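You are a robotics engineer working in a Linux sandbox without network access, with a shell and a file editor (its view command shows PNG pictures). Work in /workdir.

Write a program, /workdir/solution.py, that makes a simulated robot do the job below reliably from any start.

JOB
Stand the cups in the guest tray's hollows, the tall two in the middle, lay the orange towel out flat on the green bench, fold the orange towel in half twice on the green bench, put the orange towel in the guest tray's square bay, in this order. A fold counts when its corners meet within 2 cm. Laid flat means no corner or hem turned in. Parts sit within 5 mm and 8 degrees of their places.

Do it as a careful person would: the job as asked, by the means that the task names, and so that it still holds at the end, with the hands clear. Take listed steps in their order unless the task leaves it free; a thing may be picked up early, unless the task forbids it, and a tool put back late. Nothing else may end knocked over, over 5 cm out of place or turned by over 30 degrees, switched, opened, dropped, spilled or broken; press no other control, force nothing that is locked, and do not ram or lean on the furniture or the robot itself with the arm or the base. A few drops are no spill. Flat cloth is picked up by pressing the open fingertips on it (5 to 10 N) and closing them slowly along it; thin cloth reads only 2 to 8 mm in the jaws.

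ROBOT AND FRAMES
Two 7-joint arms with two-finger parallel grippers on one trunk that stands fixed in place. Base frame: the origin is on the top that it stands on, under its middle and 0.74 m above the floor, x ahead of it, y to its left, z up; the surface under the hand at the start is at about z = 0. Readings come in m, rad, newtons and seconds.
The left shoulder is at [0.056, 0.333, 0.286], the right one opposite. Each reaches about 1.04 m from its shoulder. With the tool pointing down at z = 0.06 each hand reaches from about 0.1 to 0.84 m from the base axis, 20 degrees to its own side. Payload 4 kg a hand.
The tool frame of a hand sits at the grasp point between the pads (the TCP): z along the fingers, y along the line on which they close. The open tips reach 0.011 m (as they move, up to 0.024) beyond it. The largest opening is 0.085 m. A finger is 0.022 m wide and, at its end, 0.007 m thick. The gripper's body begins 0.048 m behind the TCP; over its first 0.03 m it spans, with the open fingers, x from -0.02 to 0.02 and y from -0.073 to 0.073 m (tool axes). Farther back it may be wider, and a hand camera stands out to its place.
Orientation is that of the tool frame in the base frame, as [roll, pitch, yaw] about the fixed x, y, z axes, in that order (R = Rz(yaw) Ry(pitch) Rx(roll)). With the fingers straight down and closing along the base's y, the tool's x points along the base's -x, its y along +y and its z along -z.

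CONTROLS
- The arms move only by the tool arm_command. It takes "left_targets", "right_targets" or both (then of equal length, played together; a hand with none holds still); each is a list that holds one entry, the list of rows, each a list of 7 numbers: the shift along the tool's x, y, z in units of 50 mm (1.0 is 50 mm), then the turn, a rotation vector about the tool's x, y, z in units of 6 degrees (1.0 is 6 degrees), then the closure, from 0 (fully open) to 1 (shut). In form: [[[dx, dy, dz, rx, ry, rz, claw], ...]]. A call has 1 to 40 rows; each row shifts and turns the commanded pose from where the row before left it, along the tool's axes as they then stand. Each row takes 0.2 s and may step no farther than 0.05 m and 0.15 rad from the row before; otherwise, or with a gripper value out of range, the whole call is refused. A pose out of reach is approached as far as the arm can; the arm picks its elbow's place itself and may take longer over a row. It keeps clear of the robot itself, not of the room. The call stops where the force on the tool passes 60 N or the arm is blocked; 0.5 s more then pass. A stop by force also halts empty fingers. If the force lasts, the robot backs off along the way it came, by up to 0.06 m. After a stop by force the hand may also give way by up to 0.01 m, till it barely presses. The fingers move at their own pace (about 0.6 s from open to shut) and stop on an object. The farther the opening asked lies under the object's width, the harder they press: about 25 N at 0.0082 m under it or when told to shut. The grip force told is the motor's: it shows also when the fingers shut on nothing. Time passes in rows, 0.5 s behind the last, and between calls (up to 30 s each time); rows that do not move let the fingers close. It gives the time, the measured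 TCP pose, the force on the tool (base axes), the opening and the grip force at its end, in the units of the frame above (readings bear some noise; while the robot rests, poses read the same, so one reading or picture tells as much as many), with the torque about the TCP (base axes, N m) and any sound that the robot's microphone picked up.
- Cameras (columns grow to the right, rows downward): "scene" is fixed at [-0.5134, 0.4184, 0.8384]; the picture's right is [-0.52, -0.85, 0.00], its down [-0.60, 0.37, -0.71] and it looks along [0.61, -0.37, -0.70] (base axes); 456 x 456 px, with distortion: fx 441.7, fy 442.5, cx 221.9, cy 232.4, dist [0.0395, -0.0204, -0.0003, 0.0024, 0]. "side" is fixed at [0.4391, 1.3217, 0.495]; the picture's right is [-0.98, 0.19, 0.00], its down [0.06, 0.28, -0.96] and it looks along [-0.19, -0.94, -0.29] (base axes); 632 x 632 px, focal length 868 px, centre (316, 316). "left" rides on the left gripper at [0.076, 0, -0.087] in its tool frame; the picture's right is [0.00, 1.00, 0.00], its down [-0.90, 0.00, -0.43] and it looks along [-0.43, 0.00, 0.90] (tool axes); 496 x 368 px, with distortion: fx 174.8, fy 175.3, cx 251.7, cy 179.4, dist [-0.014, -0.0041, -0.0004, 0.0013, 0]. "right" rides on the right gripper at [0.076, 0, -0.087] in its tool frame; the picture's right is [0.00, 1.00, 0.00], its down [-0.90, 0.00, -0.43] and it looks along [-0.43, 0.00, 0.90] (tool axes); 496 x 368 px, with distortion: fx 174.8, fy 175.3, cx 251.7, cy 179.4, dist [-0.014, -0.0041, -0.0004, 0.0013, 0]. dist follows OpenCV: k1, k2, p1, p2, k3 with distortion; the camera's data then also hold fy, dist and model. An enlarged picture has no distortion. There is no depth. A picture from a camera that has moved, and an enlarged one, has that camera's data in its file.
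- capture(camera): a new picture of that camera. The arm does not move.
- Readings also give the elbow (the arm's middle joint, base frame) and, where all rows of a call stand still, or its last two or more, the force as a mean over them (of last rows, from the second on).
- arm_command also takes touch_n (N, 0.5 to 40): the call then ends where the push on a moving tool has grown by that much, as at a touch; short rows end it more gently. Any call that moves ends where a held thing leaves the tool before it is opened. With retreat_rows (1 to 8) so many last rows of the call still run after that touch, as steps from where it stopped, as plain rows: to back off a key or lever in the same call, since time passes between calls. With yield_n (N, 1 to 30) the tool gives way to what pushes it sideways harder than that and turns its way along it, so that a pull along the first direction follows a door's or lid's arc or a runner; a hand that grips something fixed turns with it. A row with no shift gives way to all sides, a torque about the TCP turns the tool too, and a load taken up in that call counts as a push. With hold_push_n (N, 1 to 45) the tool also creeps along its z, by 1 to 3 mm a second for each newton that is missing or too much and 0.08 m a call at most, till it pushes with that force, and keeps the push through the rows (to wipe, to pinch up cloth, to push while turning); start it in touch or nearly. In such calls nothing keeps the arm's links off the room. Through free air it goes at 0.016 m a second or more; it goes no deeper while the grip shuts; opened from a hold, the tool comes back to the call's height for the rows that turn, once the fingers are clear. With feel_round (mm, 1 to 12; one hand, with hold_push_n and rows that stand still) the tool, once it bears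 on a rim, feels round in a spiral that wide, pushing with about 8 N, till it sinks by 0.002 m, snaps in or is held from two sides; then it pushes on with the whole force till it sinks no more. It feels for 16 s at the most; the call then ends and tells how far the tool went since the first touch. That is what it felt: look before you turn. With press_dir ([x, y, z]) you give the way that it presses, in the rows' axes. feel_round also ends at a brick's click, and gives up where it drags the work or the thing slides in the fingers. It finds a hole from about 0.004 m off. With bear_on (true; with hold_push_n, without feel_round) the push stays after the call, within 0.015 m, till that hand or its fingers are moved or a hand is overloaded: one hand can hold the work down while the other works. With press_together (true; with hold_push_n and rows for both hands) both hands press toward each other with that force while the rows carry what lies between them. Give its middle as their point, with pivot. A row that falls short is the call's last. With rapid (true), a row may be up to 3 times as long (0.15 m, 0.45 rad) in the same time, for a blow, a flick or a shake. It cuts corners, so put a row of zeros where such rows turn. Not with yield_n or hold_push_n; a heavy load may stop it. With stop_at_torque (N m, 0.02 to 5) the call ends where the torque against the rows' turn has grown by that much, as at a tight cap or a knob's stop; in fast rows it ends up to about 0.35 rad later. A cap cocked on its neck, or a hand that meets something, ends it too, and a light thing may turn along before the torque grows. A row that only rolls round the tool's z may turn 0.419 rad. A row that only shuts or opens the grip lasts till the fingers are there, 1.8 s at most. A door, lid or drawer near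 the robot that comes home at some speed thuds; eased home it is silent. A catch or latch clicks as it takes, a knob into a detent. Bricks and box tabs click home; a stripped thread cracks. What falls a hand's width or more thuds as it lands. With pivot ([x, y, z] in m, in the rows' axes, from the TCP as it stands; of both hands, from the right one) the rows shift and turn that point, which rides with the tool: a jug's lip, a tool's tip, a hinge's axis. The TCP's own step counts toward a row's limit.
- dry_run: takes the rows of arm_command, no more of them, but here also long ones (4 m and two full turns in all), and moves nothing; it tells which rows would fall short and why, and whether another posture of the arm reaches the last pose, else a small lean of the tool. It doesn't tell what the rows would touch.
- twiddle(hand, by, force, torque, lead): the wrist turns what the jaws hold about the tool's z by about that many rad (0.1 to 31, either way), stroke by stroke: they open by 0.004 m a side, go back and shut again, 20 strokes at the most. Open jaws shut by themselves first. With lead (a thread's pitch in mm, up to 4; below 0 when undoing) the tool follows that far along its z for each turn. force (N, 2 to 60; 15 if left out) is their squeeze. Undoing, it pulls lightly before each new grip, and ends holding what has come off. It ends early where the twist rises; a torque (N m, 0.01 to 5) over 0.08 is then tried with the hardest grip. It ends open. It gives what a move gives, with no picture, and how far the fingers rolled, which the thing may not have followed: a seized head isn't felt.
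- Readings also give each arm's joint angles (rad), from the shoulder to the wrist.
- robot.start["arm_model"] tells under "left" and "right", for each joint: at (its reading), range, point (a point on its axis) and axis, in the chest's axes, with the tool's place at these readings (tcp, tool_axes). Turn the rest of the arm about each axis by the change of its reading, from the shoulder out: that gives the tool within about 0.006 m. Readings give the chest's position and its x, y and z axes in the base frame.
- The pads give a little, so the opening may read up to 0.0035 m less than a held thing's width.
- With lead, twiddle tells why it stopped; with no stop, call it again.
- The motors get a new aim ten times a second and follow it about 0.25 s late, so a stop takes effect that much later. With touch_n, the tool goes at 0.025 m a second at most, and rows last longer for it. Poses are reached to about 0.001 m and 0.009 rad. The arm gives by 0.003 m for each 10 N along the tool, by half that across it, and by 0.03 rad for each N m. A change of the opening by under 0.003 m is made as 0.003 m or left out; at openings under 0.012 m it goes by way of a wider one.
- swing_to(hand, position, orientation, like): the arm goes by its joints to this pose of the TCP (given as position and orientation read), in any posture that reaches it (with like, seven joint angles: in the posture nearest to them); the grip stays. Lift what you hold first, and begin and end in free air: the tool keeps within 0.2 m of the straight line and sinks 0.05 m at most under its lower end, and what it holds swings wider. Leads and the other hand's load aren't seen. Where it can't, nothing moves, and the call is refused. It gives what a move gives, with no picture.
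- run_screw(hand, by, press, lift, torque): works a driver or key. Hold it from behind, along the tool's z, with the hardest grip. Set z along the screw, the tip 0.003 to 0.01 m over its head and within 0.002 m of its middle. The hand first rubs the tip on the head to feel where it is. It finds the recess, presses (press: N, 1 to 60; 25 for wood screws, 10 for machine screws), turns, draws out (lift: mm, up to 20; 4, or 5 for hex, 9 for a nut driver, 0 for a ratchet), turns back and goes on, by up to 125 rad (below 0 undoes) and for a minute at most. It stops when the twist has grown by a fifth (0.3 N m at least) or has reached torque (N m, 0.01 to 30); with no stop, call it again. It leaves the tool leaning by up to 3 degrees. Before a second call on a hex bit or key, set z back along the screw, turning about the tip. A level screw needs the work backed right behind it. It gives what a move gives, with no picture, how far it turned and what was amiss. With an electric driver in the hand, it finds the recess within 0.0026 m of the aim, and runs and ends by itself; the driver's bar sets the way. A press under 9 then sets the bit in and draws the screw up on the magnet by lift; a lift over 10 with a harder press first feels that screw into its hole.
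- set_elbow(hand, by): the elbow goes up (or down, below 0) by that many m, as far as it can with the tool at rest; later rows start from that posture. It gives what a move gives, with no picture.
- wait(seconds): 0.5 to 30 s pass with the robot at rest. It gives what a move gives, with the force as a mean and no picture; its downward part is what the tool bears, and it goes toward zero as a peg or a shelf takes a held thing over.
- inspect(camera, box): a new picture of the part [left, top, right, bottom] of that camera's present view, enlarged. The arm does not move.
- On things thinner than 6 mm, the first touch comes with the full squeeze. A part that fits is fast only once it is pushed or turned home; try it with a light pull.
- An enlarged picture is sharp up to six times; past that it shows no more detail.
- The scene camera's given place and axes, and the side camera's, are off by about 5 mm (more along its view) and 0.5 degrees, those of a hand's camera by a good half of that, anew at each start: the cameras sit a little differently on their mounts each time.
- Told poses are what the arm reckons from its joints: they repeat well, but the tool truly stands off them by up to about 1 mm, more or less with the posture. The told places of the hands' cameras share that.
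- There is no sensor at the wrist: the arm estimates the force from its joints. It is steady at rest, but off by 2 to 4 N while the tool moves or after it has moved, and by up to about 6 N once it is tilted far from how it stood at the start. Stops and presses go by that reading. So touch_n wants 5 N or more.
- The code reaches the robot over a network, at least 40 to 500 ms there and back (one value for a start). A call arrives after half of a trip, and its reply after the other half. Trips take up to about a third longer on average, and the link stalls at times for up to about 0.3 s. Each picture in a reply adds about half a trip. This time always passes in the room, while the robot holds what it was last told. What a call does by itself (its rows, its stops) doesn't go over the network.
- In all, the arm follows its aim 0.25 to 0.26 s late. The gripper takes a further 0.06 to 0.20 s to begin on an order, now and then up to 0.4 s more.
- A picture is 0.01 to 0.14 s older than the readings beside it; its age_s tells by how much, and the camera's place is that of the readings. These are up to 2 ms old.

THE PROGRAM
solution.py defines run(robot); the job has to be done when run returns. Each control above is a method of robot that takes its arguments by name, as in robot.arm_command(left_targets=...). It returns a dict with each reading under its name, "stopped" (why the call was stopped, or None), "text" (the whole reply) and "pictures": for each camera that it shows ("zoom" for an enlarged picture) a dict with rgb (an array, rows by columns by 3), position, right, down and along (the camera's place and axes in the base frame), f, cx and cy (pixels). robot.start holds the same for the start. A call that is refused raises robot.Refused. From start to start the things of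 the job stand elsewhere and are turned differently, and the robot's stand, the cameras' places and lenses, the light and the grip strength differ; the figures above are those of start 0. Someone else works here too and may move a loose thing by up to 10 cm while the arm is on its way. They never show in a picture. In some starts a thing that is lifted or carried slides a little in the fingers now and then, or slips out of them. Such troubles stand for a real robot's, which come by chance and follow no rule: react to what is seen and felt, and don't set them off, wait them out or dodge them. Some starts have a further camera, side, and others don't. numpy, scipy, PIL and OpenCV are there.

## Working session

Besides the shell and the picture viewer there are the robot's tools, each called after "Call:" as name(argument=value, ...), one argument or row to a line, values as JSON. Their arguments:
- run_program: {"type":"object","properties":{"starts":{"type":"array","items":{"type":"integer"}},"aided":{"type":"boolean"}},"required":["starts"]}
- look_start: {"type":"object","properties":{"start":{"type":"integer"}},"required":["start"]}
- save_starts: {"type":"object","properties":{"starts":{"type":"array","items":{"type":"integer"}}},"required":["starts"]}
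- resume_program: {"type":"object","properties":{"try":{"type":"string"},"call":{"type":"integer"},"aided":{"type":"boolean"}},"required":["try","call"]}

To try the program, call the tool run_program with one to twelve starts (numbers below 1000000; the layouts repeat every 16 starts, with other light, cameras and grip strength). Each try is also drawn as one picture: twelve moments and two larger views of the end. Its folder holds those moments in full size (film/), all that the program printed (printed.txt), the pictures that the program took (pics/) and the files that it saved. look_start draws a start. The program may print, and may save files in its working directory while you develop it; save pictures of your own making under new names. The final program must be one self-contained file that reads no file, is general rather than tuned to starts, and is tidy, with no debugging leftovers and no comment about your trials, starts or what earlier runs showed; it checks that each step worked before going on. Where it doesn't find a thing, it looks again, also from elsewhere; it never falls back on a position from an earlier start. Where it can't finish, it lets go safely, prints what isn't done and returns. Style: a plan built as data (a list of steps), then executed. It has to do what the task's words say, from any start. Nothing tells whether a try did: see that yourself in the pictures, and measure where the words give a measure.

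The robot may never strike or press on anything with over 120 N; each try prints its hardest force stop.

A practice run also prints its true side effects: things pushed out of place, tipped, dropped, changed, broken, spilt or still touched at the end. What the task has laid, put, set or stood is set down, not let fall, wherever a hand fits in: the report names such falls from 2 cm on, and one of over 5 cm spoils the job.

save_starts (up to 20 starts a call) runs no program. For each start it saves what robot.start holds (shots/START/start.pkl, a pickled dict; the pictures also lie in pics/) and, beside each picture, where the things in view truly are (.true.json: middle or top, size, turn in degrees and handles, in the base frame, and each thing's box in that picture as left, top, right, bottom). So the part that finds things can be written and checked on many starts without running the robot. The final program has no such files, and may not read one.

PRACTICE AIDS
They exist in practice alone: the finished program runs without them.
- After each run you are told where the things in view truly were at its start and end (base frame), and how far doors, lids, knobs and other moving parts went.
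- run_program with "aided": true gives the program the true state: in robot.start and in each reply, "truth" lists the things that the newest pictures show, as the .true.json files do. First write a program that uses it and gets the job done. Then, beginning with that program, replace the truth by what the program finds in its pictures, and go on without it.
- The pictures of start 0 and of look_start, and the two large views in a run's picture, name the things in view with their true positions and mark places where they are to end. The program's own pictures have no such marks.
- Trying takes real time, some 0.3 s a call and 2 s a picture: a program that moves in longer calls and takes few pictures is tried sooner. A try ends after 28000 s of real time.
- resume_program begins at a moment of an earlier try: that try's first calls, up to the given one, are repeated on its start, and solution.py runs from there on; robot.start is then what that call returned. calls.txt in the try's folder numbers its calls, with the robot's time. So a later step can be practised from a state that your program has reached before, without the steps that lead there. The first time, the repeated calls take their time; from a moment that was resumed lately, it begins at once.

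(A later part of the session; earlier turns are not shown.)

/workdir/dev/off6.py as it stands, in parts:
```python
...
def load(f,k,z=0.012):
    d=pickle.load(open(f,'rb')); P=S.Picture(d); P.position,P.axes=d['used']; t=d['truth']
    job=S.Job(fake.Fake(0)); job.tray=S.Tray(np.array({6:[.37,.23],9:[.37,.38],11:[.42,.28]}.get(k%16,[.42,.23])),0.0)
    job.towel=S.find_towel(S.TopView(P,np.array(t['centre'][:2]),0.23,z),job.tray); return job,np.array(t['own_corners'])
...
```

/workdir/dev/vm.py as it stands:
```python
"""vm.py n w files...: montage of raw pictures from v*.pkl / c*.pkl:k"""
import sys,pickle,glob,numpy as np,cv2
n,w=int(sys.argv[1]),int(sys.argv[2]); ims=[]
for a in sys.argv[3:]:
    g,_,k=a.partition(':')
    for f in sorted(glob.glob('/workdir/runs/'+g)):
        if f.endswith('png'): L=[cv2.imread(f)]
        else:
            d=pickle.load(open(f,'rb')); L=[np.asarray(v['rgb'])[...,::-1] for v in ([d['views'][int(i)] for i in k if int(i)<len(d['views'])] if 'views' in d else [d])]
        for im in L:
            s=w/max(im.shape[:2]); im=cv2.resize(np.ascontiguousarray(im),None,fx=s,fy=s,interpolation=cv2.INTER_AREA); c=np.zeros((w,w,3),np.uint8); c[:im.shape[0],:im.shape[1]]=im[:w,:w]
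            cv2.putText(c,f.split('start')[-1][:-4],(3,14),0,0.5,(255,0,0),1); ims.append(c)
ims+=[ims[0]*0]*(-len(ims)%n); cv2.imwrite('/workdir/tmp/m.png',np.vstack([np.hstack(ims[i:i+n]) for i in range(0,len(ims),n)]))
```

```bash
cd /workdir; for d in runs/063_start* runs/056_start*; do echo -n "${d##*start} "; awk '/DONE fold the towel in half$/{f=1} f' $d/log.txt | grep -E -m3 "^(HELD|GAPS pinched|GAPS free)" | sed 's/, /,/g; s/GAPS//; s/along//; s/across//' | tr '\n' ' '; echo; done; python3 dev/vm.py 3 500 '063_start86/v06*.pkl' '063_start86/v09*.pkl' '063_start86/film/10*png' '063_start85/v*fold1.pkl'
```

```text
76 HELD [0.0037]  pinched  [37,-196,-189,40]  [-506,-493,-511,-486] 0.46 0.033 z [3,1,1,33]  free  [-181,-196,-190,-213]  [-491,-493,-511,-473] 0.25 0.038 z [27,1,1,1] 
77 HELD [0.0029]  pinched  [31,-210,-211,24]  [-475,-484,-490,-478] 0.47 0.033 z [4,1,2,33]  free  [-198,-211,-213,-221]  [-482,-483,-489,-484] 0.26 0.034 z [25,1,2,3] 
78 HELD [0.0027]  pinched  [32,-214,-213,21]  [-467,-482,-488,-482] 0.47 0.032 z [5,1,3,32]  free  [-203,-214,-214,-221]  [-470,-482,-488,-480] 0.26 0.034 z [25,2,4,6] 
79 HELD [0.0032]  pinched  [29,-213,-214,23]  [-476,-483,-485,-483] 0.46 0.034 z [5,1,3,34]  free  [-210,-216,-217,-221]  [-477,-482,-485,-483] 0.26 0.032 z [20,1,2,14] 
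80 HELD [0.0028]  pinched  [27,-214,-209,21]  [-479,-482,-485,-481] 0.46 0.033 z [5,3,4,33]  free  [-205,-214,-210,-220]  [-476,-482,-486,-477] 0.25 0.033 z [22,1,1,13] 
81 HELD [0.0028]  pinched  [31,-214,-214,7]  [-471,-486,-488,-473] 0.45 0.037 z [5,1,2,37]  free  [-204,-216,-217,-225]  [-478,-485,-488,-480] 0.26 0.034 z [22,1,2,7] 
82 HELD [0.01]  pinched  [-216,-205,21,26]  [-486,-483,-483,-479] 0.46 0.029 z [5,24,29,4] 
83 HELD [0.003]  pinched  [34,-212,-215,25]  [-474,-485,-490,-484] 0.46 0.032 z [5,1,2,32]  free  [-208,-212,-216,-220]  [-481,-485,-490,-483] 0.26 0.035 z [18,1,2,6] 
84 HELD [0.0033]  pinched  [33,-214,-214,10]  [-465,-483,-483,-477] 0.47 0.037 z [7,1,7,37]  free  [-202,-214,-215,-221]  [-464,-482,-483,-474] 0.25 0.032 z [27,1,2,5] 
85 HELD [0.0092]  pinched  [29,-213,-212,14]  [-479,-483,-484,-463] 0.47 0.039 z [15,3,4,39] HELD [0.008] 
86 HELD [0.0029]  pinched  [33,-213,-213,18]  [-452,-462,-466,-461] 0.45 0.032 z [8,2,4,31]  free  [-190,-214,-213,-201]  [-462,-462,-466,-466] 0.23 0.049 z [38,1,4,29] 
87 HELD [0.0032]  pinched  [30,-216,-219,22]  [-480,-483,-487,-483] 0.48 0.033 z [7,1,6,32]  free  [-213,-217,-220,-221]  [-483,-483,-487,-481] 0.27 0.033 z [18,1,3,6] 
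64 HELD [0.0029]  pinched  [31,-211,-214,24]  [-479,-486,-491,-484] 0.46 0.032 z [7,1,2,32]  free  [-208,-212,-215,-216]  [-484,-486,-490,-487] 0.27 0.023 z [18,1,2,11] 
65 HELD [0.0032]  pinched  [32,-213,-218,7]  [-469,-483,-486,-469] 0.46 0.037 z [6,1,1,37]  free  [-195,-213,-218,-219]  [-473,-483,-486,-479] 0.26 0.034 z [24,1,1,13] 
66 HELD [0.0032]  pinched  [31,-208,-218,5]  [-476,-483,-488,-475] 0.46 0.033 z [4,4,7,33]  free  [-200,-209,-218,-219]  [-484,-483,-488,-489] 0.26 0.036 z [22,1,4,6] 
67 HELD [0.0029]  pinched  [32,-211,-216,11]  [-474,-484,-489,-484] 0.45 0.03 z [3,1,3,30]  free  [-207,-211,-216,-218]  [-475,-484,-489,-481] 0.27 0.033 z [19,1,2,9] 
68 HELD [0.0036]  pinched  [32,-211,-210,21]  [-477,-486,-490,-485] 0.46 0.032 z [4,1,8,32]  free  [-202,-211,-211,-214]  [-480,-486,-490,-485] 0.26 0.039 z [23,1,6,10] 
69 HELD [0.0029]  pinched  [30,-214,-213,18]  [-471,-482,-485,-485] 0.46 0.031 z [6,1,3,31]  free  [-205,-214,-213,-221]  [-470,-482,-486,-478] 0.26 0.032 z [23,1,3,3] 
70 HELD [0.0028]  pinched  [27,-216,-218,18]  [-461,-462,-466,-463] 0.47 0.032 z [6,1,4,32]  free  [-207,-217,-220,-219]  [-461,-462,-465,-463] 0.26 0.038 z [20,1,2,5] 
71 HELD [0.0031]  pinched  [35,-211,-216,27]  [-471,-484,-490,-481] 0.45 0.032 z [6,2,3,32]  free  [-204,-212,-217,-217]  [-481,-484,-489,-486] 0.26 0.034 z [20,1,1,12] 
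72 HELD [0.003]  pinched  [29,-210,-213,21]  [-481,-484,-488,-483] 0.47 0.032 z [4,1,6,32]  free  [-195,-211,-214,-218]  [-477,-484,-489,-478] 0.27 0.032 z [22,1,2,11] 
73 HELD [0.0035]  pinched  [111,-129,-131,103]  [-458,-467,-469,-462] 0.46 0.031 z [3,1,5,31]  free  [-128,-130,-132,-136]  [-464,-467,-469,-465] 0.27 0.037 z [17,1,3,8] 
74 HELD [0.0027]  pinched  [30,-214,-218,26]  [-479,-482,-484,-483] 0.47 0.033 z [4,1,6,33]  free  [-206,-215,-219,-222]  [-480,-482,-484,-482] 0.26 0.033 z [22,1,5,12] 
75 HELD [0.0027]  pinched  [81,-162,-164,76]  [-476,-485,-488,-483] 0.47 0.034 z [7,1,2,34]  free  [-154,-163,-165,-169]  [-476,-484,-488,-483] 0.27 0.034 z [21,1,2,10] 
```

View /workdir/tmp/m.png

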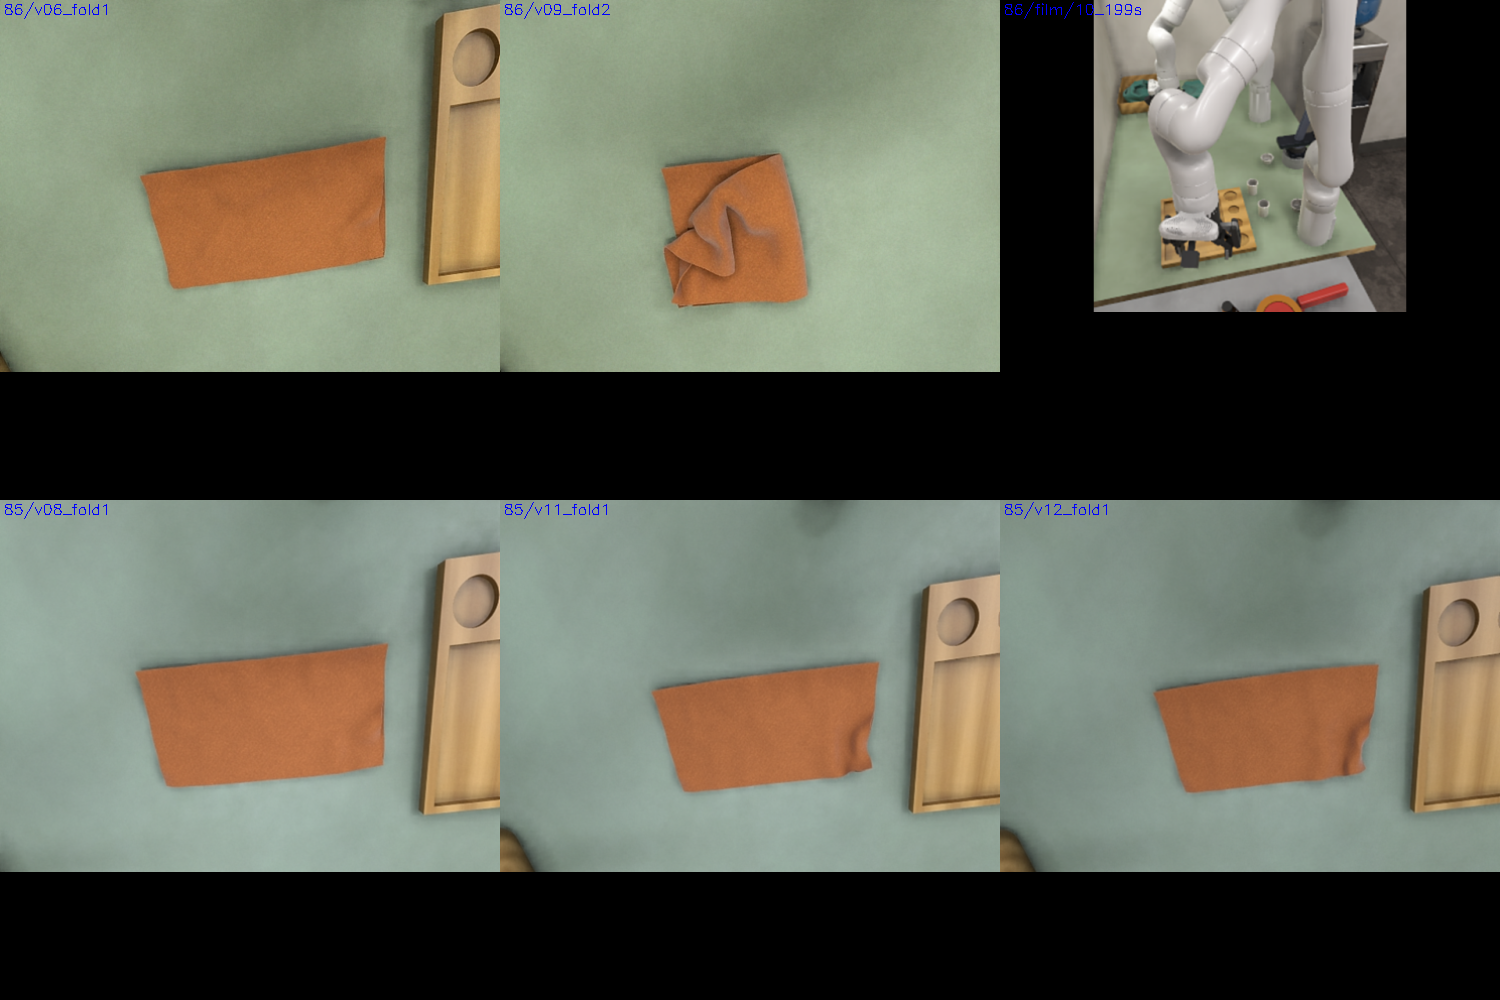

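```bash
cd /workdir; for s in 65 68 70 75; do echo == $s; awk '/RESTART/{f=1} f' runs/056_start$s/log.txt | grep -E "^(AREA|HANGOUT|EDGE|HELD|TOWEL s )" | sed 's/, /,/g' | awk '/^EDGE/{printf " E%s",$2; next} /^HELD/{printf " %s",$2; next} /^HANG/{printf " HANG"; next} /^TOWEL/{n=split($3,a,/[],[]+/); printf "\n z %s %s %s %s",a[4],a[7],a[10],a[13]; next} {printf " A%s b%s",$2,$4}' ; echo; done; ls runs/056_start65/v*_s.png runs/056_start68/v*_s.png runs/056_start70/v*_s.png | tr '\n' ' '
```

```text
== 65
 HANG [0.0016]
 z 0.002 0.001 0.001 0.001 A0.0261 b[0.023,0.066,0.0212,0.0153] EFalse [0.0016,0.002]
 z 0.005 0.001 0.006 0.001 A0.0467 b[0.0041,0.031,0.0226,0.011] EFalse [0.0064,0.0024]
 z 0.004 0.001 0.002 0.001 A0.047 b[0.0064,0.0163,0.0361,0.0302] EFalse [0.0024,0.0024]
 z 0.002 0.001 0.001 0.001 A0.0733 b[0.0213,0.0109,0.0424,0.0] EFalse [0.0032,0.0024]
 z 0.001 0.001 0.001 0.001 A0.0724 b[0.0241,0.0058,0.0322,0.0035] EFalse [0.0,0.002]
 z 0.003 0.001 0.001 0.001 A0.0734 b[0.0089,0.0035,0.0326,0.0016] ETrue [0.0028,0.0024]
 z 0.003 0.001 0.001 0.001 A0.0738 b[0.0026,0.0041,0.0336,0.0022] ETrue [0.0024,0.0028]
 z 0.007 0.001 0.001 0.001 A0.0732 b[0.0343,0.003,0.0058,0.0074] ETrue [0.0024,0.0024]
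 z 0.004 0.001 0.001 0.001 A0.0723 b[0.061,0.0014,0.0088,0.0272] ETrue [0.0024,0.0024]
 z 0.004 0.001 0.001 0.001 A0.0711 b[0.0588,-0.0002,0.0073,0.0284] EFalse [0.0068,0.006]
 z 0.004 0.001 0.001 0.001 A0.0723 b[0.0351,0.0013,0.0068,0.0135] ETrue [0.0024,0.0024]
 z 0.003 0.001 0.002 0.001 A0.0732 b[0.0649,0.0036,0.0088,0.0126] ETrue [0.0024,0.0024]
 z 0.005 0.001 0.001 0.001 A0.072 b[0.0626,-0.0007,0.0077,0.0242] EFalse [0.0,0.0024]
 z 0.003 0.001 0.001 0.001 A0.0728 b[0.0636,0.0043,0.0065,0.0168] ETrue [0.0024,0.0024]
 z 0.005 0.001 0.001 0.001 A0.0718 b[0.0605,-0.002,0.0091,0.0334] ETrue [0.0028,0.0024]
 z 0.004 0.001 0.002 0.001 A0.0736 b[0.0637,0.0008,0.0064,0.0154]
== 68
 HANG [0.0025]
 z 0.002 0.001 0.001 0.001 A0.0361 b[0.0102,-0.0005,0.0808,0.0705] ETrue [0.0025,0.002]
 z 0.003 0.001 0.001 0.001 A0.0383 b[0.0108,0.0618,0.0002,0.0588] EFalse [0.0025,0.0]
 z 0.007 0.001 0.001 0.001 A0.0385 b[0.0048,0.0583,0.0091,0.0445] EFalse [0.0,0.0025]
 z 0.004 0.001 0.001 0.001 A0.0377 b[0.0051,0.0456,0.0111,0.0322] EFalse [0.0025,0.0028]
 z 0.005 0.001 0.001 0.001 A0.0398 b[0.0205,0.0623,0.0627,0.0221] HANG [0.0025]
 z 0.001 0.003 0.001 0.001 A0.052 b[0.056,0.012,0.0115,0.0603] EFalse [0.0028,0.0028]
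 z 0.001 0.001 0.001 0.01 A0.0629 b[0.0129,0.0604,0.0553,0.0357] EFalse [0.0025,0.0064]
 z 0.009 0.002 0.001 0.003 A0.0665 b[0.0328,0.0708,0.0105,0.0081] ETrue [0.0025,0.0028]
 z 0.003 0.001 0.001 0.004 A0.0693 b[0.0282,0.0707,0.008,0.0154] EFalse [0.0025,0.0084]
 z 0.002 0.001 0.001 0.002 A0.0671 b[0.0165,0.0711,0.005,0.0047] ETrue [0.0025,0.0025]
 z 0.001 0.001 0.001 0.003 A0.0697 b[0.0178,0.0524,0.0073,0.0123] HANG [0.0025]
 z 0.027 0.001 0.003 0.004 A0.0466 b[0.02,0.0162,0.0243,0.0859] EFalse [0.002,0.002]
 z 0.001 0.001 0.001 0.004 A0.0498 b[0.0051,0.0157,0.0484,0.073] EFalse [0.0025,0.0025]
 z 0.001 0.001 0.016 0.001 A0.0444 b[0.0555,0.028,0.0367,0.0649] EFalse [0.0028,0.0025]
 z 0.001 0.001 0.001 0.003 A0.0549 b[0.0173,0.0752,0.0278,0.039] EFalse [0.0025,0.0025]
 z 0.001 0.004 0.001 0.001 A0.0635 b[0.08,0.0077,0.0369,0.0055]
== 70
 HANG [0.0023]
 z 0.018 0.003 0.001 0.001 A0.0226 b[0.0648,0.0004,0.0076,0.0326] EFalse [0.0012,0.0021]
 z 0.01 0.001 0.001 0.001 A0.0356 b[-0.0004,0.0064,0.0523,0.0183] EFalse [0.0023,0.0023]
 z 0.008 0.002 0.001 0.009 A0.0716 b[0.0304,-0.0022,0.0095,0.0092] ETrue [0.0023,0.0023]
 z 0.007 0.001 0.001 0.009 A0.0737 b[0.0303,0.0026,0.0154,0.0044] EFalse [0.0023,0.0021]
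 z 0.007 0.002 0.001 0.009 A0.0714 b[0.0307,0.0034,0.017,0.0001] EFalse [0.0023,0.0023]
 z 0.007 0.003 0.001 0.014 A0.0622 b[0.0039,-0.006,0.0042,0.004] ETrue [0.0023,0.0023]
 z 0.004 0.001 0.002 0.001 A0.0669 b[0.0036,0.0013,0.0062,0.007] ETrue [0.0023,0.0023]
 z 0.004 0.001 0.003 0.001 A0.0674 b[0.0047,0.0027,0.005,0.0051] HANG [0.0021]
 z 0.005 0.001 0.009 0.008 A0.0298 b[0.1049,0.0206,0.0657,0.0389] EFalse [0.0021,0.0021]
 z 0.004 0.001 0.01 0.007 A0.0433 b[0.0237,0.0185,0.7025,0.1077] EFalse [0.0023,0.0023]
 z 0.004 0.001 0.001 0.014 A0.0672 b[0.0257,0.0044,0.0223,0.0291] EFalse [0.0,0.0023]
 z 0.004 0.001 0.001 0.006 A0.0674 b[0.0238,0.006,0.0158,0.0274] EFalse [0.0053,0.0069]
 z 0.004 0.001 0.001 0.006 A0.0704 b[0.0256,0.0116,0.0172,0.0214] EFalse [0.0023,0.0]
 z 0.005 0.001 0.001 0.006 A0.072 b[0.0255,0.0035,0.0054,0.0213] ETrue [0.0023,0.0023]
 z 0.005 0.001 0.001 0.006 A0.0731 b[0.031,0.0016,0.0077,0.0061] ETrue [0.0023,0.0023]
 z 0.005 0.001 0.001 0.006 A0.0732 b[0.0307,0.0009,0.0108,0.0061]
== 75
 HANG [0.0019]
 z 0.001 0.013 0.001 0.001 A0.0279 b[0.0953,0.0183,0.0337,0.0185] EFalse [0.0023,0.0011]
 z 0.001 0.011 0.005 0.001 A0.0258 b[0.0332,0.0384,0.0313,0.1526] EFalse [0.0023,0.0019]
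 z 0.01 0.001 0.001 0.007 A0.0305 b[0.0261,-0.0201,0.0207,0.0704] EFalse [0.0027,0.0]
 z 0.009 0.001 0.005 0.005 A0.0312 b[0.0197,-0.0174,0.1886,0.0565] EFalse [0.0023,0.0023]
 z 0.004 0.004 0.012 0.001 A0.0587 b[0.0072,0.0015,0.0191,0.0118] ETrue [0.0015,0.0023]
 z 0.003 0.011 0.008 0.001 A0.0702 b[0.0026,0.012,0.0042,0.0215] ETrue [0.0023,0.0023]
 z 0.003 0.012 0.001 0.001 A0.0715 b[0.0093,0.0032,0.0085,0.0033] ETrue [0.0023,0.0023]
 z 0.001 0.005 0.005 0.001 A0.0725 b[0.0008,0.0055,0.006,0.0061] [0.0023,0.0023] [0.0042]
runs/056_start65/v15_s.png runs/056_start65/v17_s.png runs/056_start65/v19_s.png runs/056_start65/v21_s.png runs/056_start65/v35_s.png runs/056_start65/v37_s.png runs/056_start65/v39_s.png runs/056_start65/v41_s.png runs/056_start65/v43_s.png runs/056_start65/v45_s.png runs/056_start65/v47_s.png runs/056_start65/v49_s.png runs/056_start65/v51_s.png runs/056_start65/v53_s.png runs/056_start65/v55_s.png runs/056_start65/v57_s.png runs/056_start65/v59_s.png runs/056_start65/v61_s.png runs/056_start65/v63_s.png runs/056_start65/v65_s.png runs/056_start68/v15_s.png runs/056_start68/v17_s.png runs/056_start68/v19_s.png runs/056_start68/v27_s.png runs/056_start68/v29_s.png runs/056_start68/v31_s.png runs/056_start68/v33_s.png runs/056_start68/v35_s.png runs/056_start68/v36_s.png runs/056_start68/v38_s.png runs/056_start68/v40_s.png runs/056_start68/v42_s.png runs/056_start68/v44_s.png runs/056_start68/v46_s.png runs/056_start68/v47_s.png runs/056_start68/v49_s.png runs/056_start68/v51_s.png runs/056_start68/v53_s.png runs/056_start68/v55_s.png runs/056_start70/v15_s.png runs/056_start70/v17_s.png runs/056_start70/v19_s.png runs/056_start70/v38_s.png runs/056_start70/v40_s.png runs/056_start70/v42_s.png runs/056_start70/v44_s.png runs/056_start70/v46_s.png runs/056_start70/v48_s.png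 runs/056_start70/v50_s.png runs/056_start70/v52_s.png runs/056_start70/v53_s.png runs/056_start70/v55_s.png runs/056_start70/v57_s.png runs/056_start70/v59_s.png runs/056_start70/v61_s.png runs/056_start70/v63_s.png runs/056_start70/v65_s.png runs/056_start70/v67_s.png 
```

```bash
cd /workdir; python3 dev/vm.py 4 450 '056_start65/v4[159]_s.pkl' '056_start65/v65_s.pkl' '056_start70/v4[28]_s.pkl' '056_start70/v5[02]_s.pkl' '056_start70/v67_s.pkl' '056_start68/v4[26]_s.pkl' '056_start68/v55_s.pkl'; python3 - <<E
import cv2
im=cv2.imread('/workdir/tmp/m.png'); import numpy as np
cv2.imwrite('/workdir/tmp/m.png',np.vstack([im[i*450:i*450+340] for i in range(3)]))
E
```

```text
(no output)
```

View /workdir/tmp/m.png

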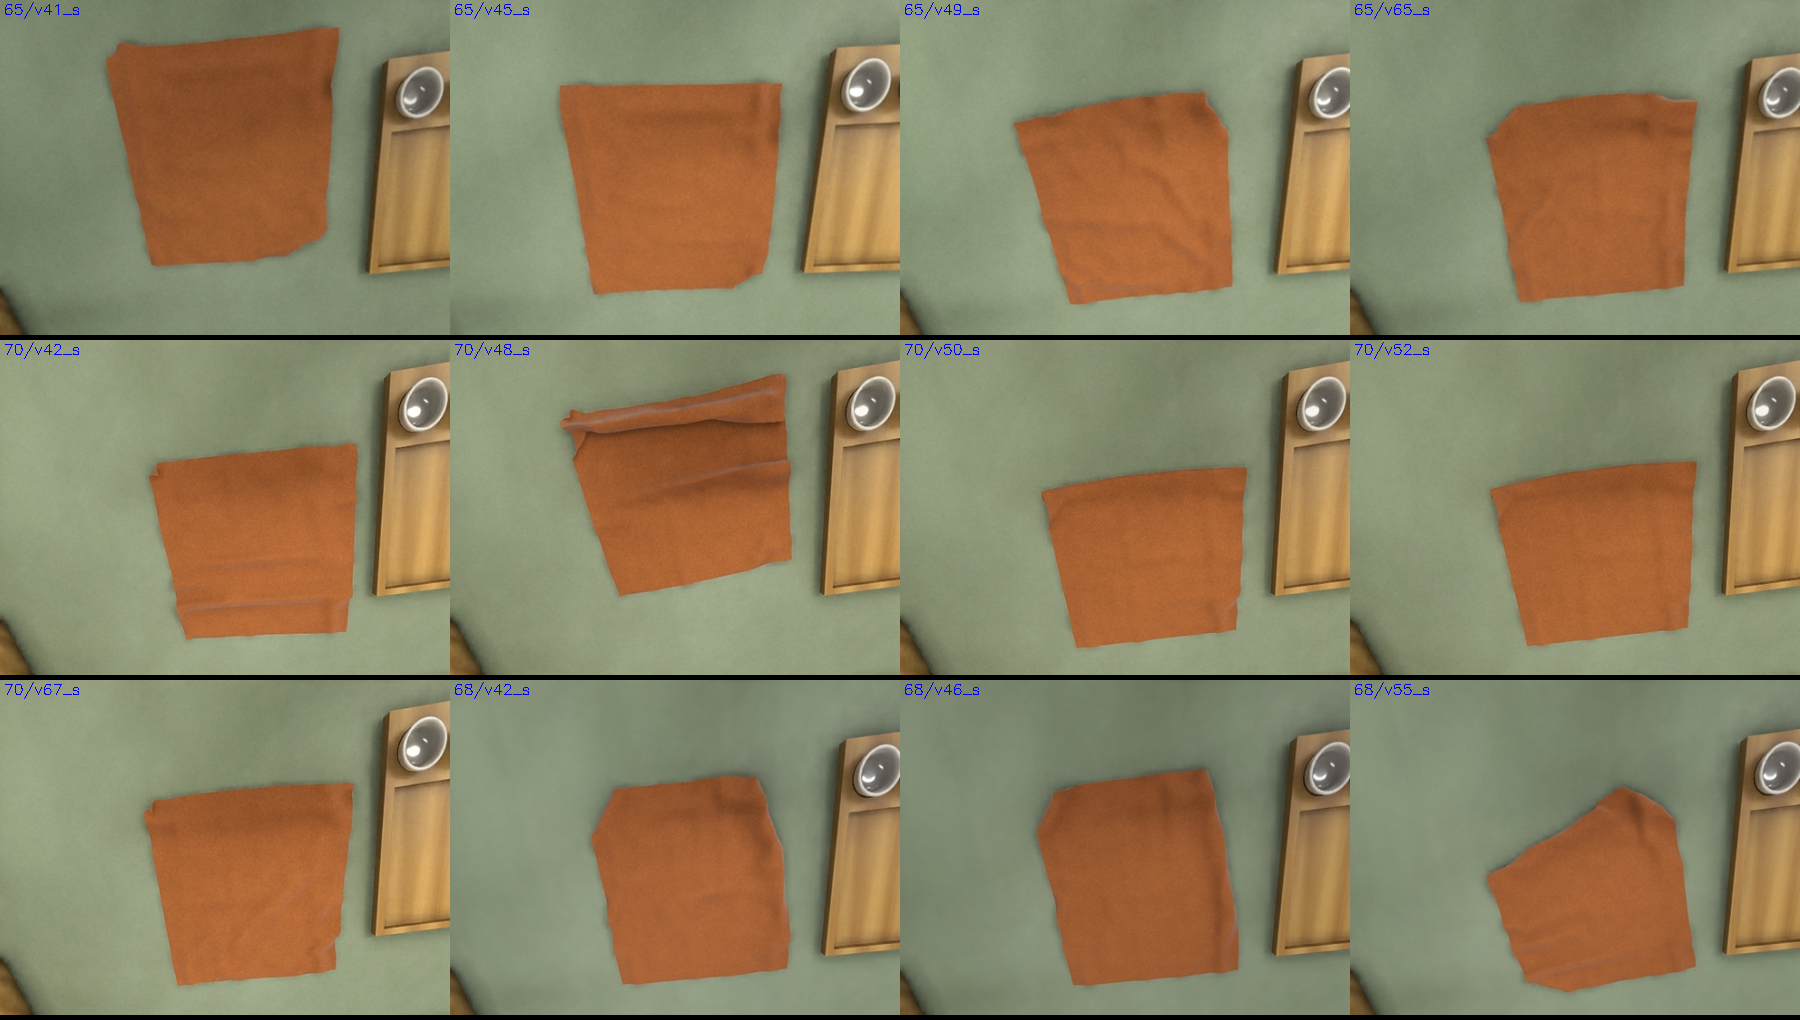

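```bash
cd /workdir; python3 dev/trk.py 056,063 | python3 -c "
import sys,re,ast,numpy as np
runs={};cur=None
for l in sys.stdin:
    if l[0]=='0': cur=l.strip(); runs[cur]={}; continue
    m=re.match(r'\s+(2|bay|fold1)\s+(.*?)( top|$)',l)
    if m and m[1] not in runs[cur]:
        runs[cur][m[1]]=[ast.literal_eval(x) for x in re.findall(r'\[.*?\]',m[2])]
for k in ('fold1','2','bay'):
    A=[]
    for r,d in runs.items():
        if k in d and r[-2:] not in ('76','86','82'):
            v=d[k][1:] if k!='fold1' else d[k]; A.append(v); print(k,r,v)
    A=np.array(A); print('mean',np.round(A.mean(0),1).tolist(),'sd',np.round(A.std(0),1).tolist())
"
```

```text
fold1 056_start64 [[5, -2, 1], [-2, -6, 2]]
fold1 056_start65 [[3, -5, 1], [5, -4, 6]]
fold1 056_start66 [[4, -9, 4], [2, -8, 9]]
fold1 056_start67 [[4, -4, 2], [4, -11, 6]]
fold1 056_start68 [[4, 1, 7], [3, -5, 4]]
fold1 056_start69 [[4, 1, 2], [5, -1, 7]]
fold1 056_start70 [[5, -2, 3], [2, -4, 4]]
fold1 056_start71 [[5, -5, 1], [-4, 6, 0]]
fold1 056_start72 [[4, -3, 5], [0, -6, 2]]
fold1 056_start73 [[1, -2, 3], [1, -5, 2]]
fold1 056_start74 [[2, -4, 5], [3, -7, 1]]
fold1 056_start75 [[3, -3, 1], [-6, 5, 0]]
fold1 063_start77 [[6, -1, 1], [-2, -7, 11]]
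fold1 063_start78 [[6, 1, 2], [5, -3, 4]]
fold1 063_start79 [[2, -1, 3], [4, -6, 3]]
fold1 063_start80 [[3, 4, 2], [-4, -3, 2]]
fold1 063_start81 [[2, 0, 1], [-2, -3, 12]]
fold1 063_start83 [[5, -4, 1], [4, -7, 7]]
fold1 063_start84 [[1, 0, 6], [4, -2, 9]]
fold1 063_start85 [[1, 1, 1], [0, -1, 6]]
fold1 063_start87 [[4, -4, 5], [0, -6, 3]]
mean [[3.5, -2.0, 2.7], [1.0, -4.0, 4.8]] sd [[1.5, 2.8, 1.9], [3.3, 3.9, 3.4]]
2 056_start64 [[5, -3, 1], [1, -5, 7], [0, -2, 12]]
2 056_start65 [[4, -5, 0], [-2, -7, 4], [-10, 9, 21]]
2 056_start66 [[5, -9, 3], [6, -10, 5], [3, -3, 14]]
2 056_start67 [[5, -5, 1], [-3, -7, 8], [-8, -1, 13]]
2 056_start68 [[5, 0, 5], [0, -4, 7], [-5, 1, 13]]
2 056_start69 [[4, 2, 2], [-3, -7, 3], [-10, -1, 11]]
2 056_start70 [[3, -2, 1], [1, 0, 4], [0, 5, 14]]
2 056_start71 [[6, -5, 0], [0, 0, 11], [3, -5, 9]]
2 056_start72 [[5, -3, 1], [-4, -8, 2], [-5, -9, 13]]
2 056_start73 [[2, -2, 1], [-2, -7, 4], [-2, -5, 12]]
2 056_start74 [[2, -4, 1], [0, -8, 5], [-2, -3, 10]]
2 056_start75 [[4, -2, 1], [-6, 3, 13], [0, -6, 7]]
2 063_start77 [[6, -2, 1], [2, -10, 1], [1, -3, 14]]
2 063_start78 [[6, 0, 2], [-1, -7, 5], [-12, -6, 12]]
2 063_start79 [[3, -1, 1], [2, -6, 8], [-4, 1, 11]]
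2 063_start80 [[4, 5, 0], [-4, -7, 7], [-8, -4, 12]]
2 063_start81 [[3, -2, 1], [-3, -9, 3], [-6, 2, 12]]
2 063_start83 [[5, -3, 0], [0, -7, 5], [-3, 0, 13]]
2 063_start84 [[1, -1, 1], [-7, -7, 3], [-12, -3, 11]]
2 063_start87 [[4, -3, 3], [-1, -4, 6], [0, 2, 17]]
mean [[4.1, -2.2, 1.3], [-1.2, -5.8, 5.6], [-4.0, -1.6, 12.6]] sd [[1.4, 2.8, 1.2], [2.9, 3.3, 2.9], [4.7, 4.1, 2.8]]
bay 056_start64 [[6, 8, 3], [1, 7, 11], [7, 20, 11]]
bay 056_start65 [[5, -2, 1], [-2, -4, 4], [-5, 13, 11]]
bay 056_start66 [[5, 0, 3], [3, 4, 4], [3, 16, 13]]
bay 056_start67 [[5, -2, 0], [-2, -5, 7], [1, 11, 10]]
bay 056_start69 [[4, 2, 2], [-2, -3, 2], [-10, 9, 8]]
bay 056_start70 [[2, 0, 2], [0, 11, 6], [5, 28, 12]]
bay 056_start71 [[6, -1, 0], [3, 15, 8], [3, -2, 8]]
bay 056_start72 [[5, -3, 1], [2, 3, 5], [2, 5, 12]]
bay 056_start73 [[2, 3, 2], [1, 0, 7], [5, 17, 9]]
bay 056_start74 [[2, -1, 2], [0, -5, 6], [6, 11, 11]]
bay 056_start75 [[2, -1, 1], [2, 24, 9], [0, 6, 7]]
bay 063_start77 [[5, 2, 1], [-1, -3, 3], [4, 9, 11]]
bay 063_start78 [[5, 1, 1], [-1, -6, 4], [-2, 8, 8]]
bay 063_start79 [[3, 3, 1], [2, -1, 9], [5, 17, 9]]
bay 063_start80 [[3, 4, 0], [-4, -4, 13], [1, 12, 11]]
bay 063_start81 [[10, 11, 0], [3, 3, 4], [-3, 17, 10]]
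bay 063_start83 [[5, 0, 1], [0, -3, 5], [3, 11, 10]]
bay 063_start84 [[2, 0, 2], [-11, 3, 5], [-14, 10, 14]]
bay 063_start87 [[3, 3, 4], [-2, 6, 6], [2, 12, 14]]
mean [[4.2, 1.4, 1.4], [-0.4, 2.2, 6.2], [0.7, 12.1, 10.5]] sd [[2.0, 3.4, 1.1], [3.2, 7.6, 2.7], [5.3, 6.2, 2.0]]
```

```bash
cd /workdir; ls runs/063_start84/ runs/063_start78 | tr '\n' ' '; python3 dev/vm.py 4 450 '063_start7[789]/v*fold2.pkl' '063_start8[01347]/v*fold2.pkl' '063_start84/c*fold2.pkl:13' '063_start78/c*fold2.pkl:13'
```

```text
runs/063_start78: c07_fold1.pkl c08_fold1.pkl c10_fold2.pkl c12_fold2.pkl c14_fold2.pkl c16_bay.pkl calls.txt film film.png log.txt pics printed.txt solution.py v01_s.pkl v01_s.png v02_plan.pkl v02_plan.png v03_s.pkl v03_s.png v04_plan.pkl v04_plan.png v05_s.pkl v05_s.png v06_fold1.pkl v06_fold1.png v09_fold2.pkl v09_fold2.png v11_fold2.pkl v11_fold2.png v13_fold2.pkl v13_fold2.png v15_bay.pkl v15_bay.png  runs/063_start84/: c07_fold1.pkl c08_fold1.pkl c10_fold2.pkl c12_bay.pkl c14_bay.pkl c16_bay.pkl c18_bay.pkl c20_bay.pkl calls.txt film film.png log.txt pics printed.txt solution.py v01_s.pkl v01_s.png v02_plan.pkl v02_plan.png v03_s.pkl v03_s.png v04_plan.pkl v04_plan.png v05_s.pkl v05_s.png v06_fold1.pkl v06_fold1.png v09_fold2.pkl v09_fold2.png v11_bay.pkl v11_bay.png v13_bay.pkl v13_bay.png v15_bay.pkl v15_bay.png v17_bay.pkl v17_bay.png v19_bay.pkl v19_bay.png v21_bay.pkl v21_bay.png 
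```

View /workdir/tmp/m.png

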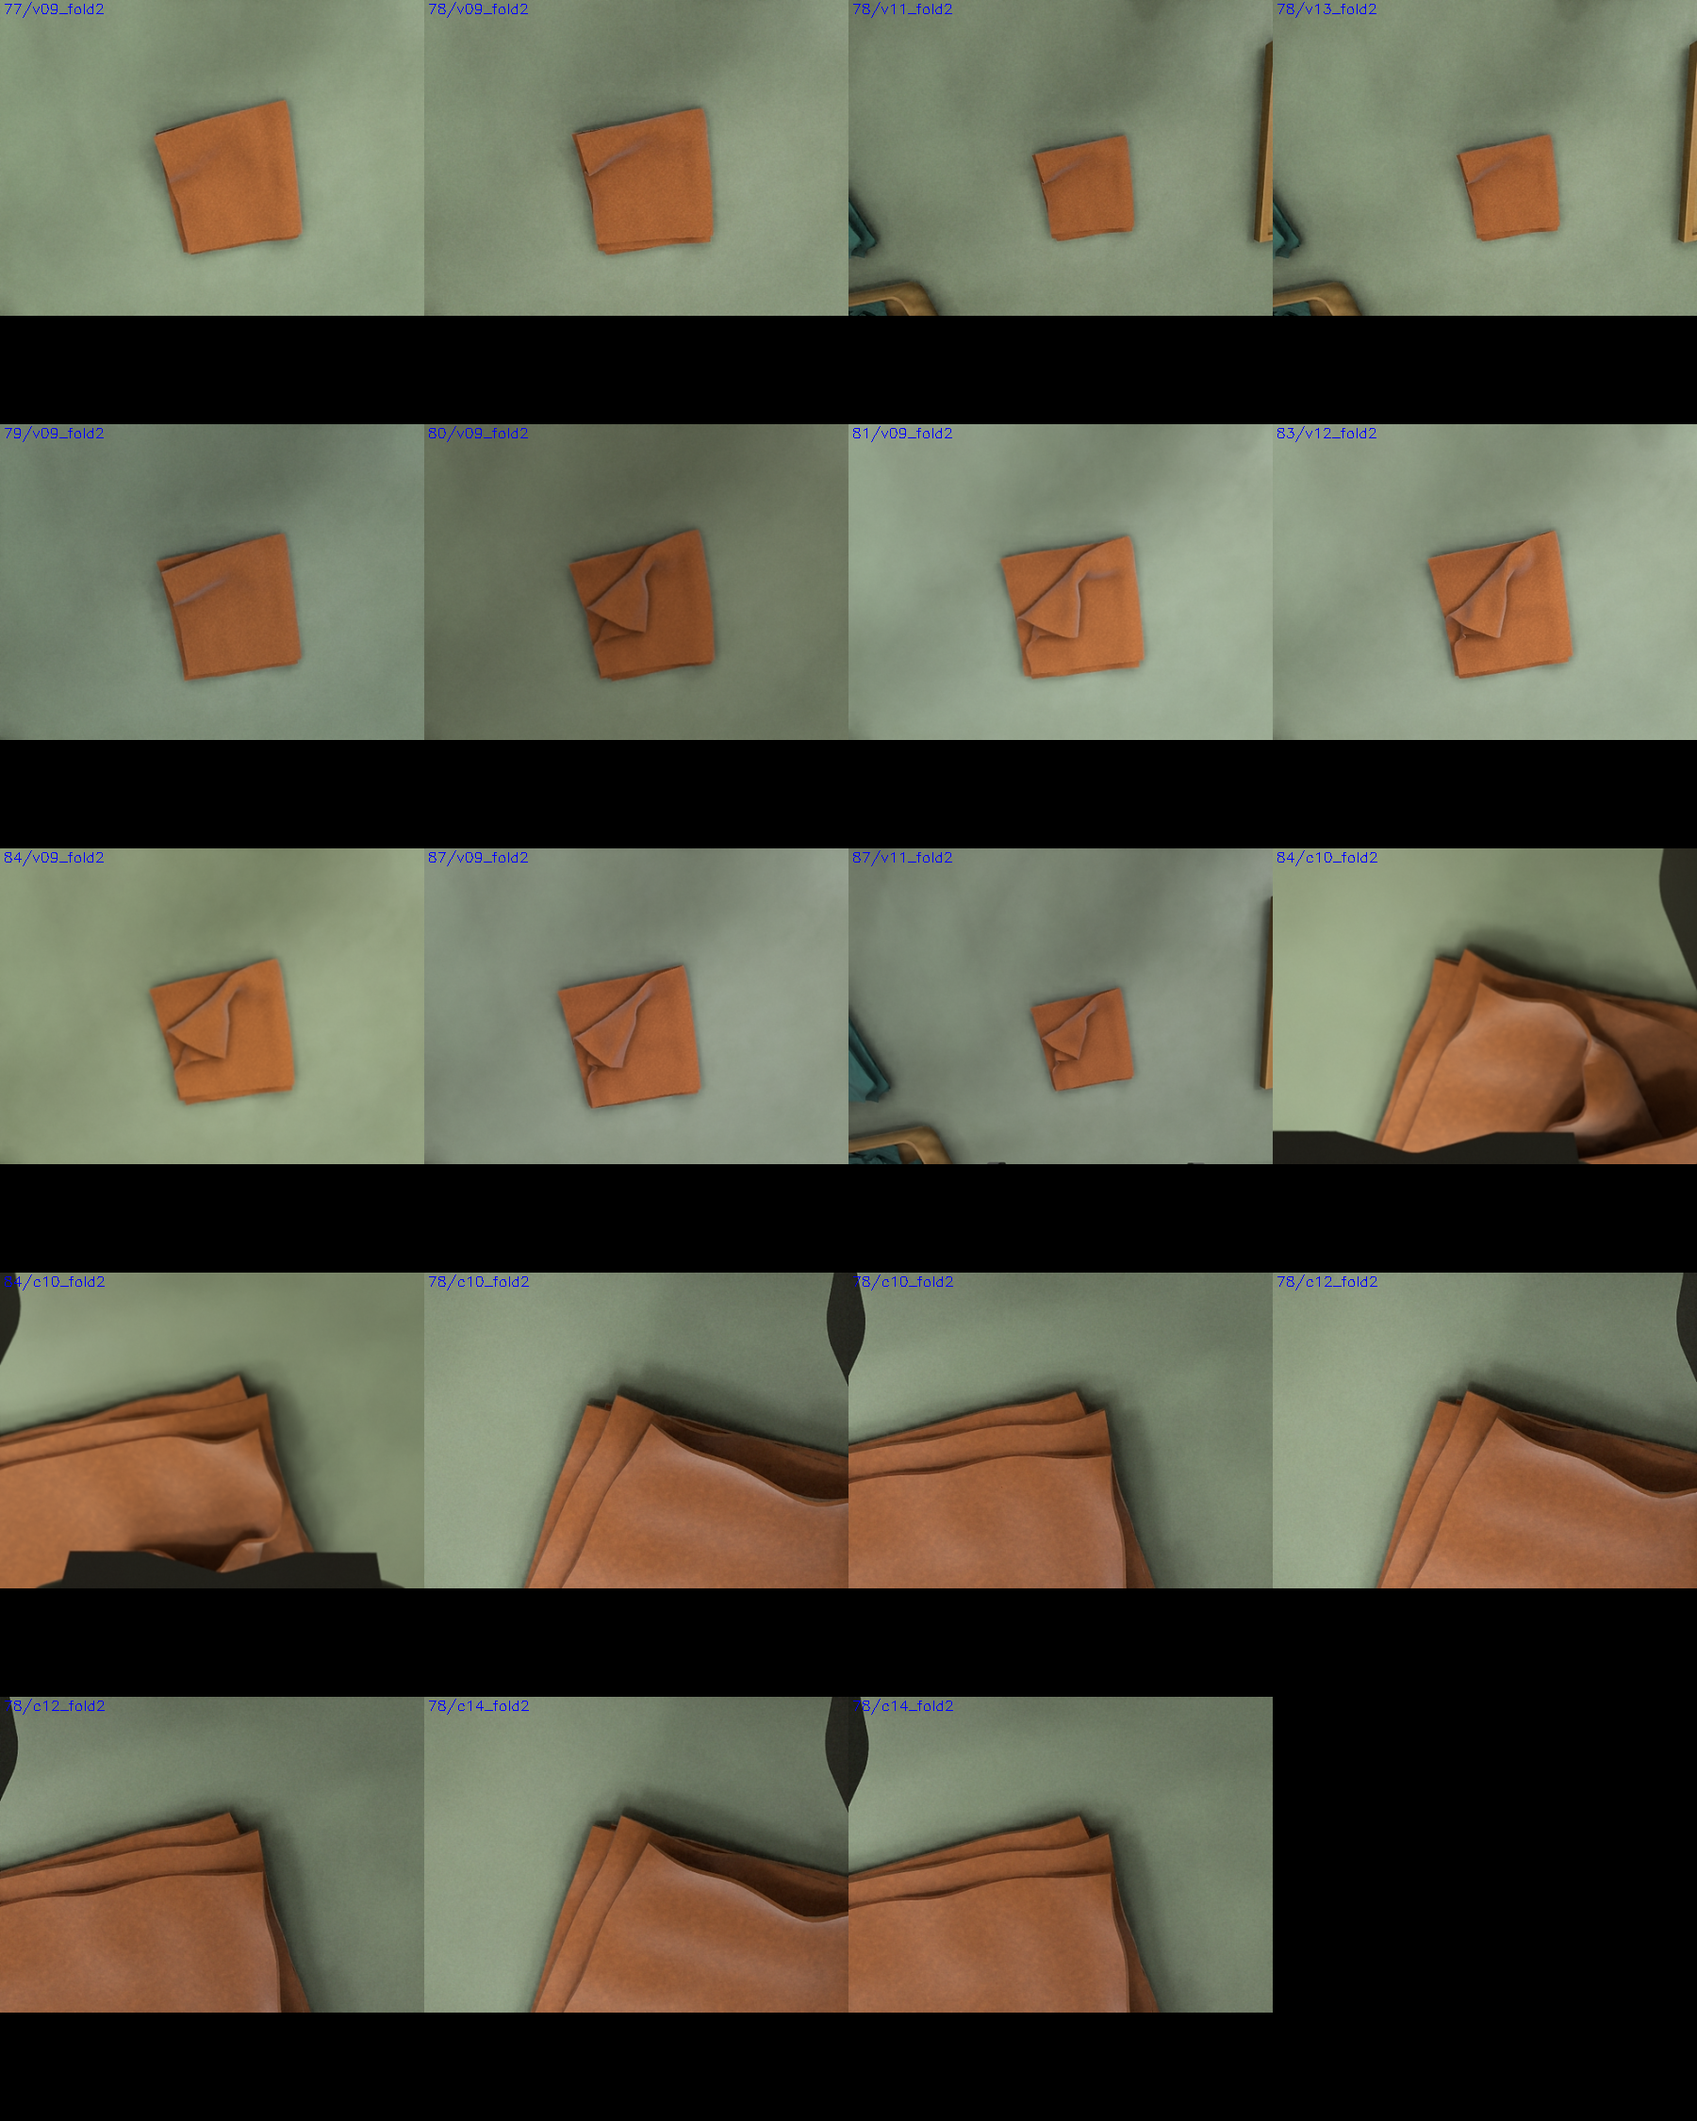

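```bash
cd /workdir; cat > dev/vc.py <<'E'
"""vc.py n w pattern...: montage of the first (or, with trailing '!', last) matching v*.pkl of each run, cropped to the towel"""
import sys,pickle,glob,numpy as np,cv2,os
n,w=int(sys.argv[1]),int(sys.argv[2]); ims=[]
for a in sys.argv[3:]:
    mode=a[-1] if a[-1] in '!+' else ''; a=a.rstrip('!+'); run,pat=a.split('/')
    for d in sorted(glob.glob('/workdir/runs/'+run),key=lambda d:(d.split('/')[-1][:3],int(d.split('start')[1]))):
        fs=sorted(glob.glob(d+'/'+pat))
        for f in fs if mode=='+' else fs[-1:] if mode else fs[:1]:
            D=pickle.load(open(f,'rb')); im=np.asarray(D['rgb'])[...,::-1]; F=im.astype(float)
            m=((F[...,2]+3)/(F[...,1]+3)>1.55).astype(np.uint8); m=cv2.morphologyEx(m,cv2.MORPH_OPEN,np.ones((7,7)))
            k,lab,st,ce=cv2.connectedComponentsWithStats(m)
            if k>1:
                i=1+st[1:,4].argmax(); x,y,W,H=st[i,:4]; h=int(max(W,H)*0.6); cx,cy=x+W//2,y+H//2
                im=cv2.copyMakeBorder(np.ascontiguousarray(im),h,h,h,h,0)[cy:cy+2*h,cx:cx+2*h]
            im=cv2.resize(np.ascontiguousarray(im),(w,w),interpolation=cv2.INTER_CUBIC)
            cv2.putText(im,f.split('start')[-1][:-4],(3,14),0,0.5,(255,0,0),1); ims.append(im)
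ims+=[ims[0]*0]*(-len(ims)%n); cv2.imwrite('/workdir/tmp/m.png',np.vstack([np.hstack(ims[i:i+n]) for i in range(0,len(ims),n)]))
E
python3 dev/vc.py 9 200 '053_*/v*fold2.pkl' '056_*/v*fold2.pkl' '056_*/v*bay.pkl!' '063_*/v*bay.pkl!'
```

```text
(no output)
```

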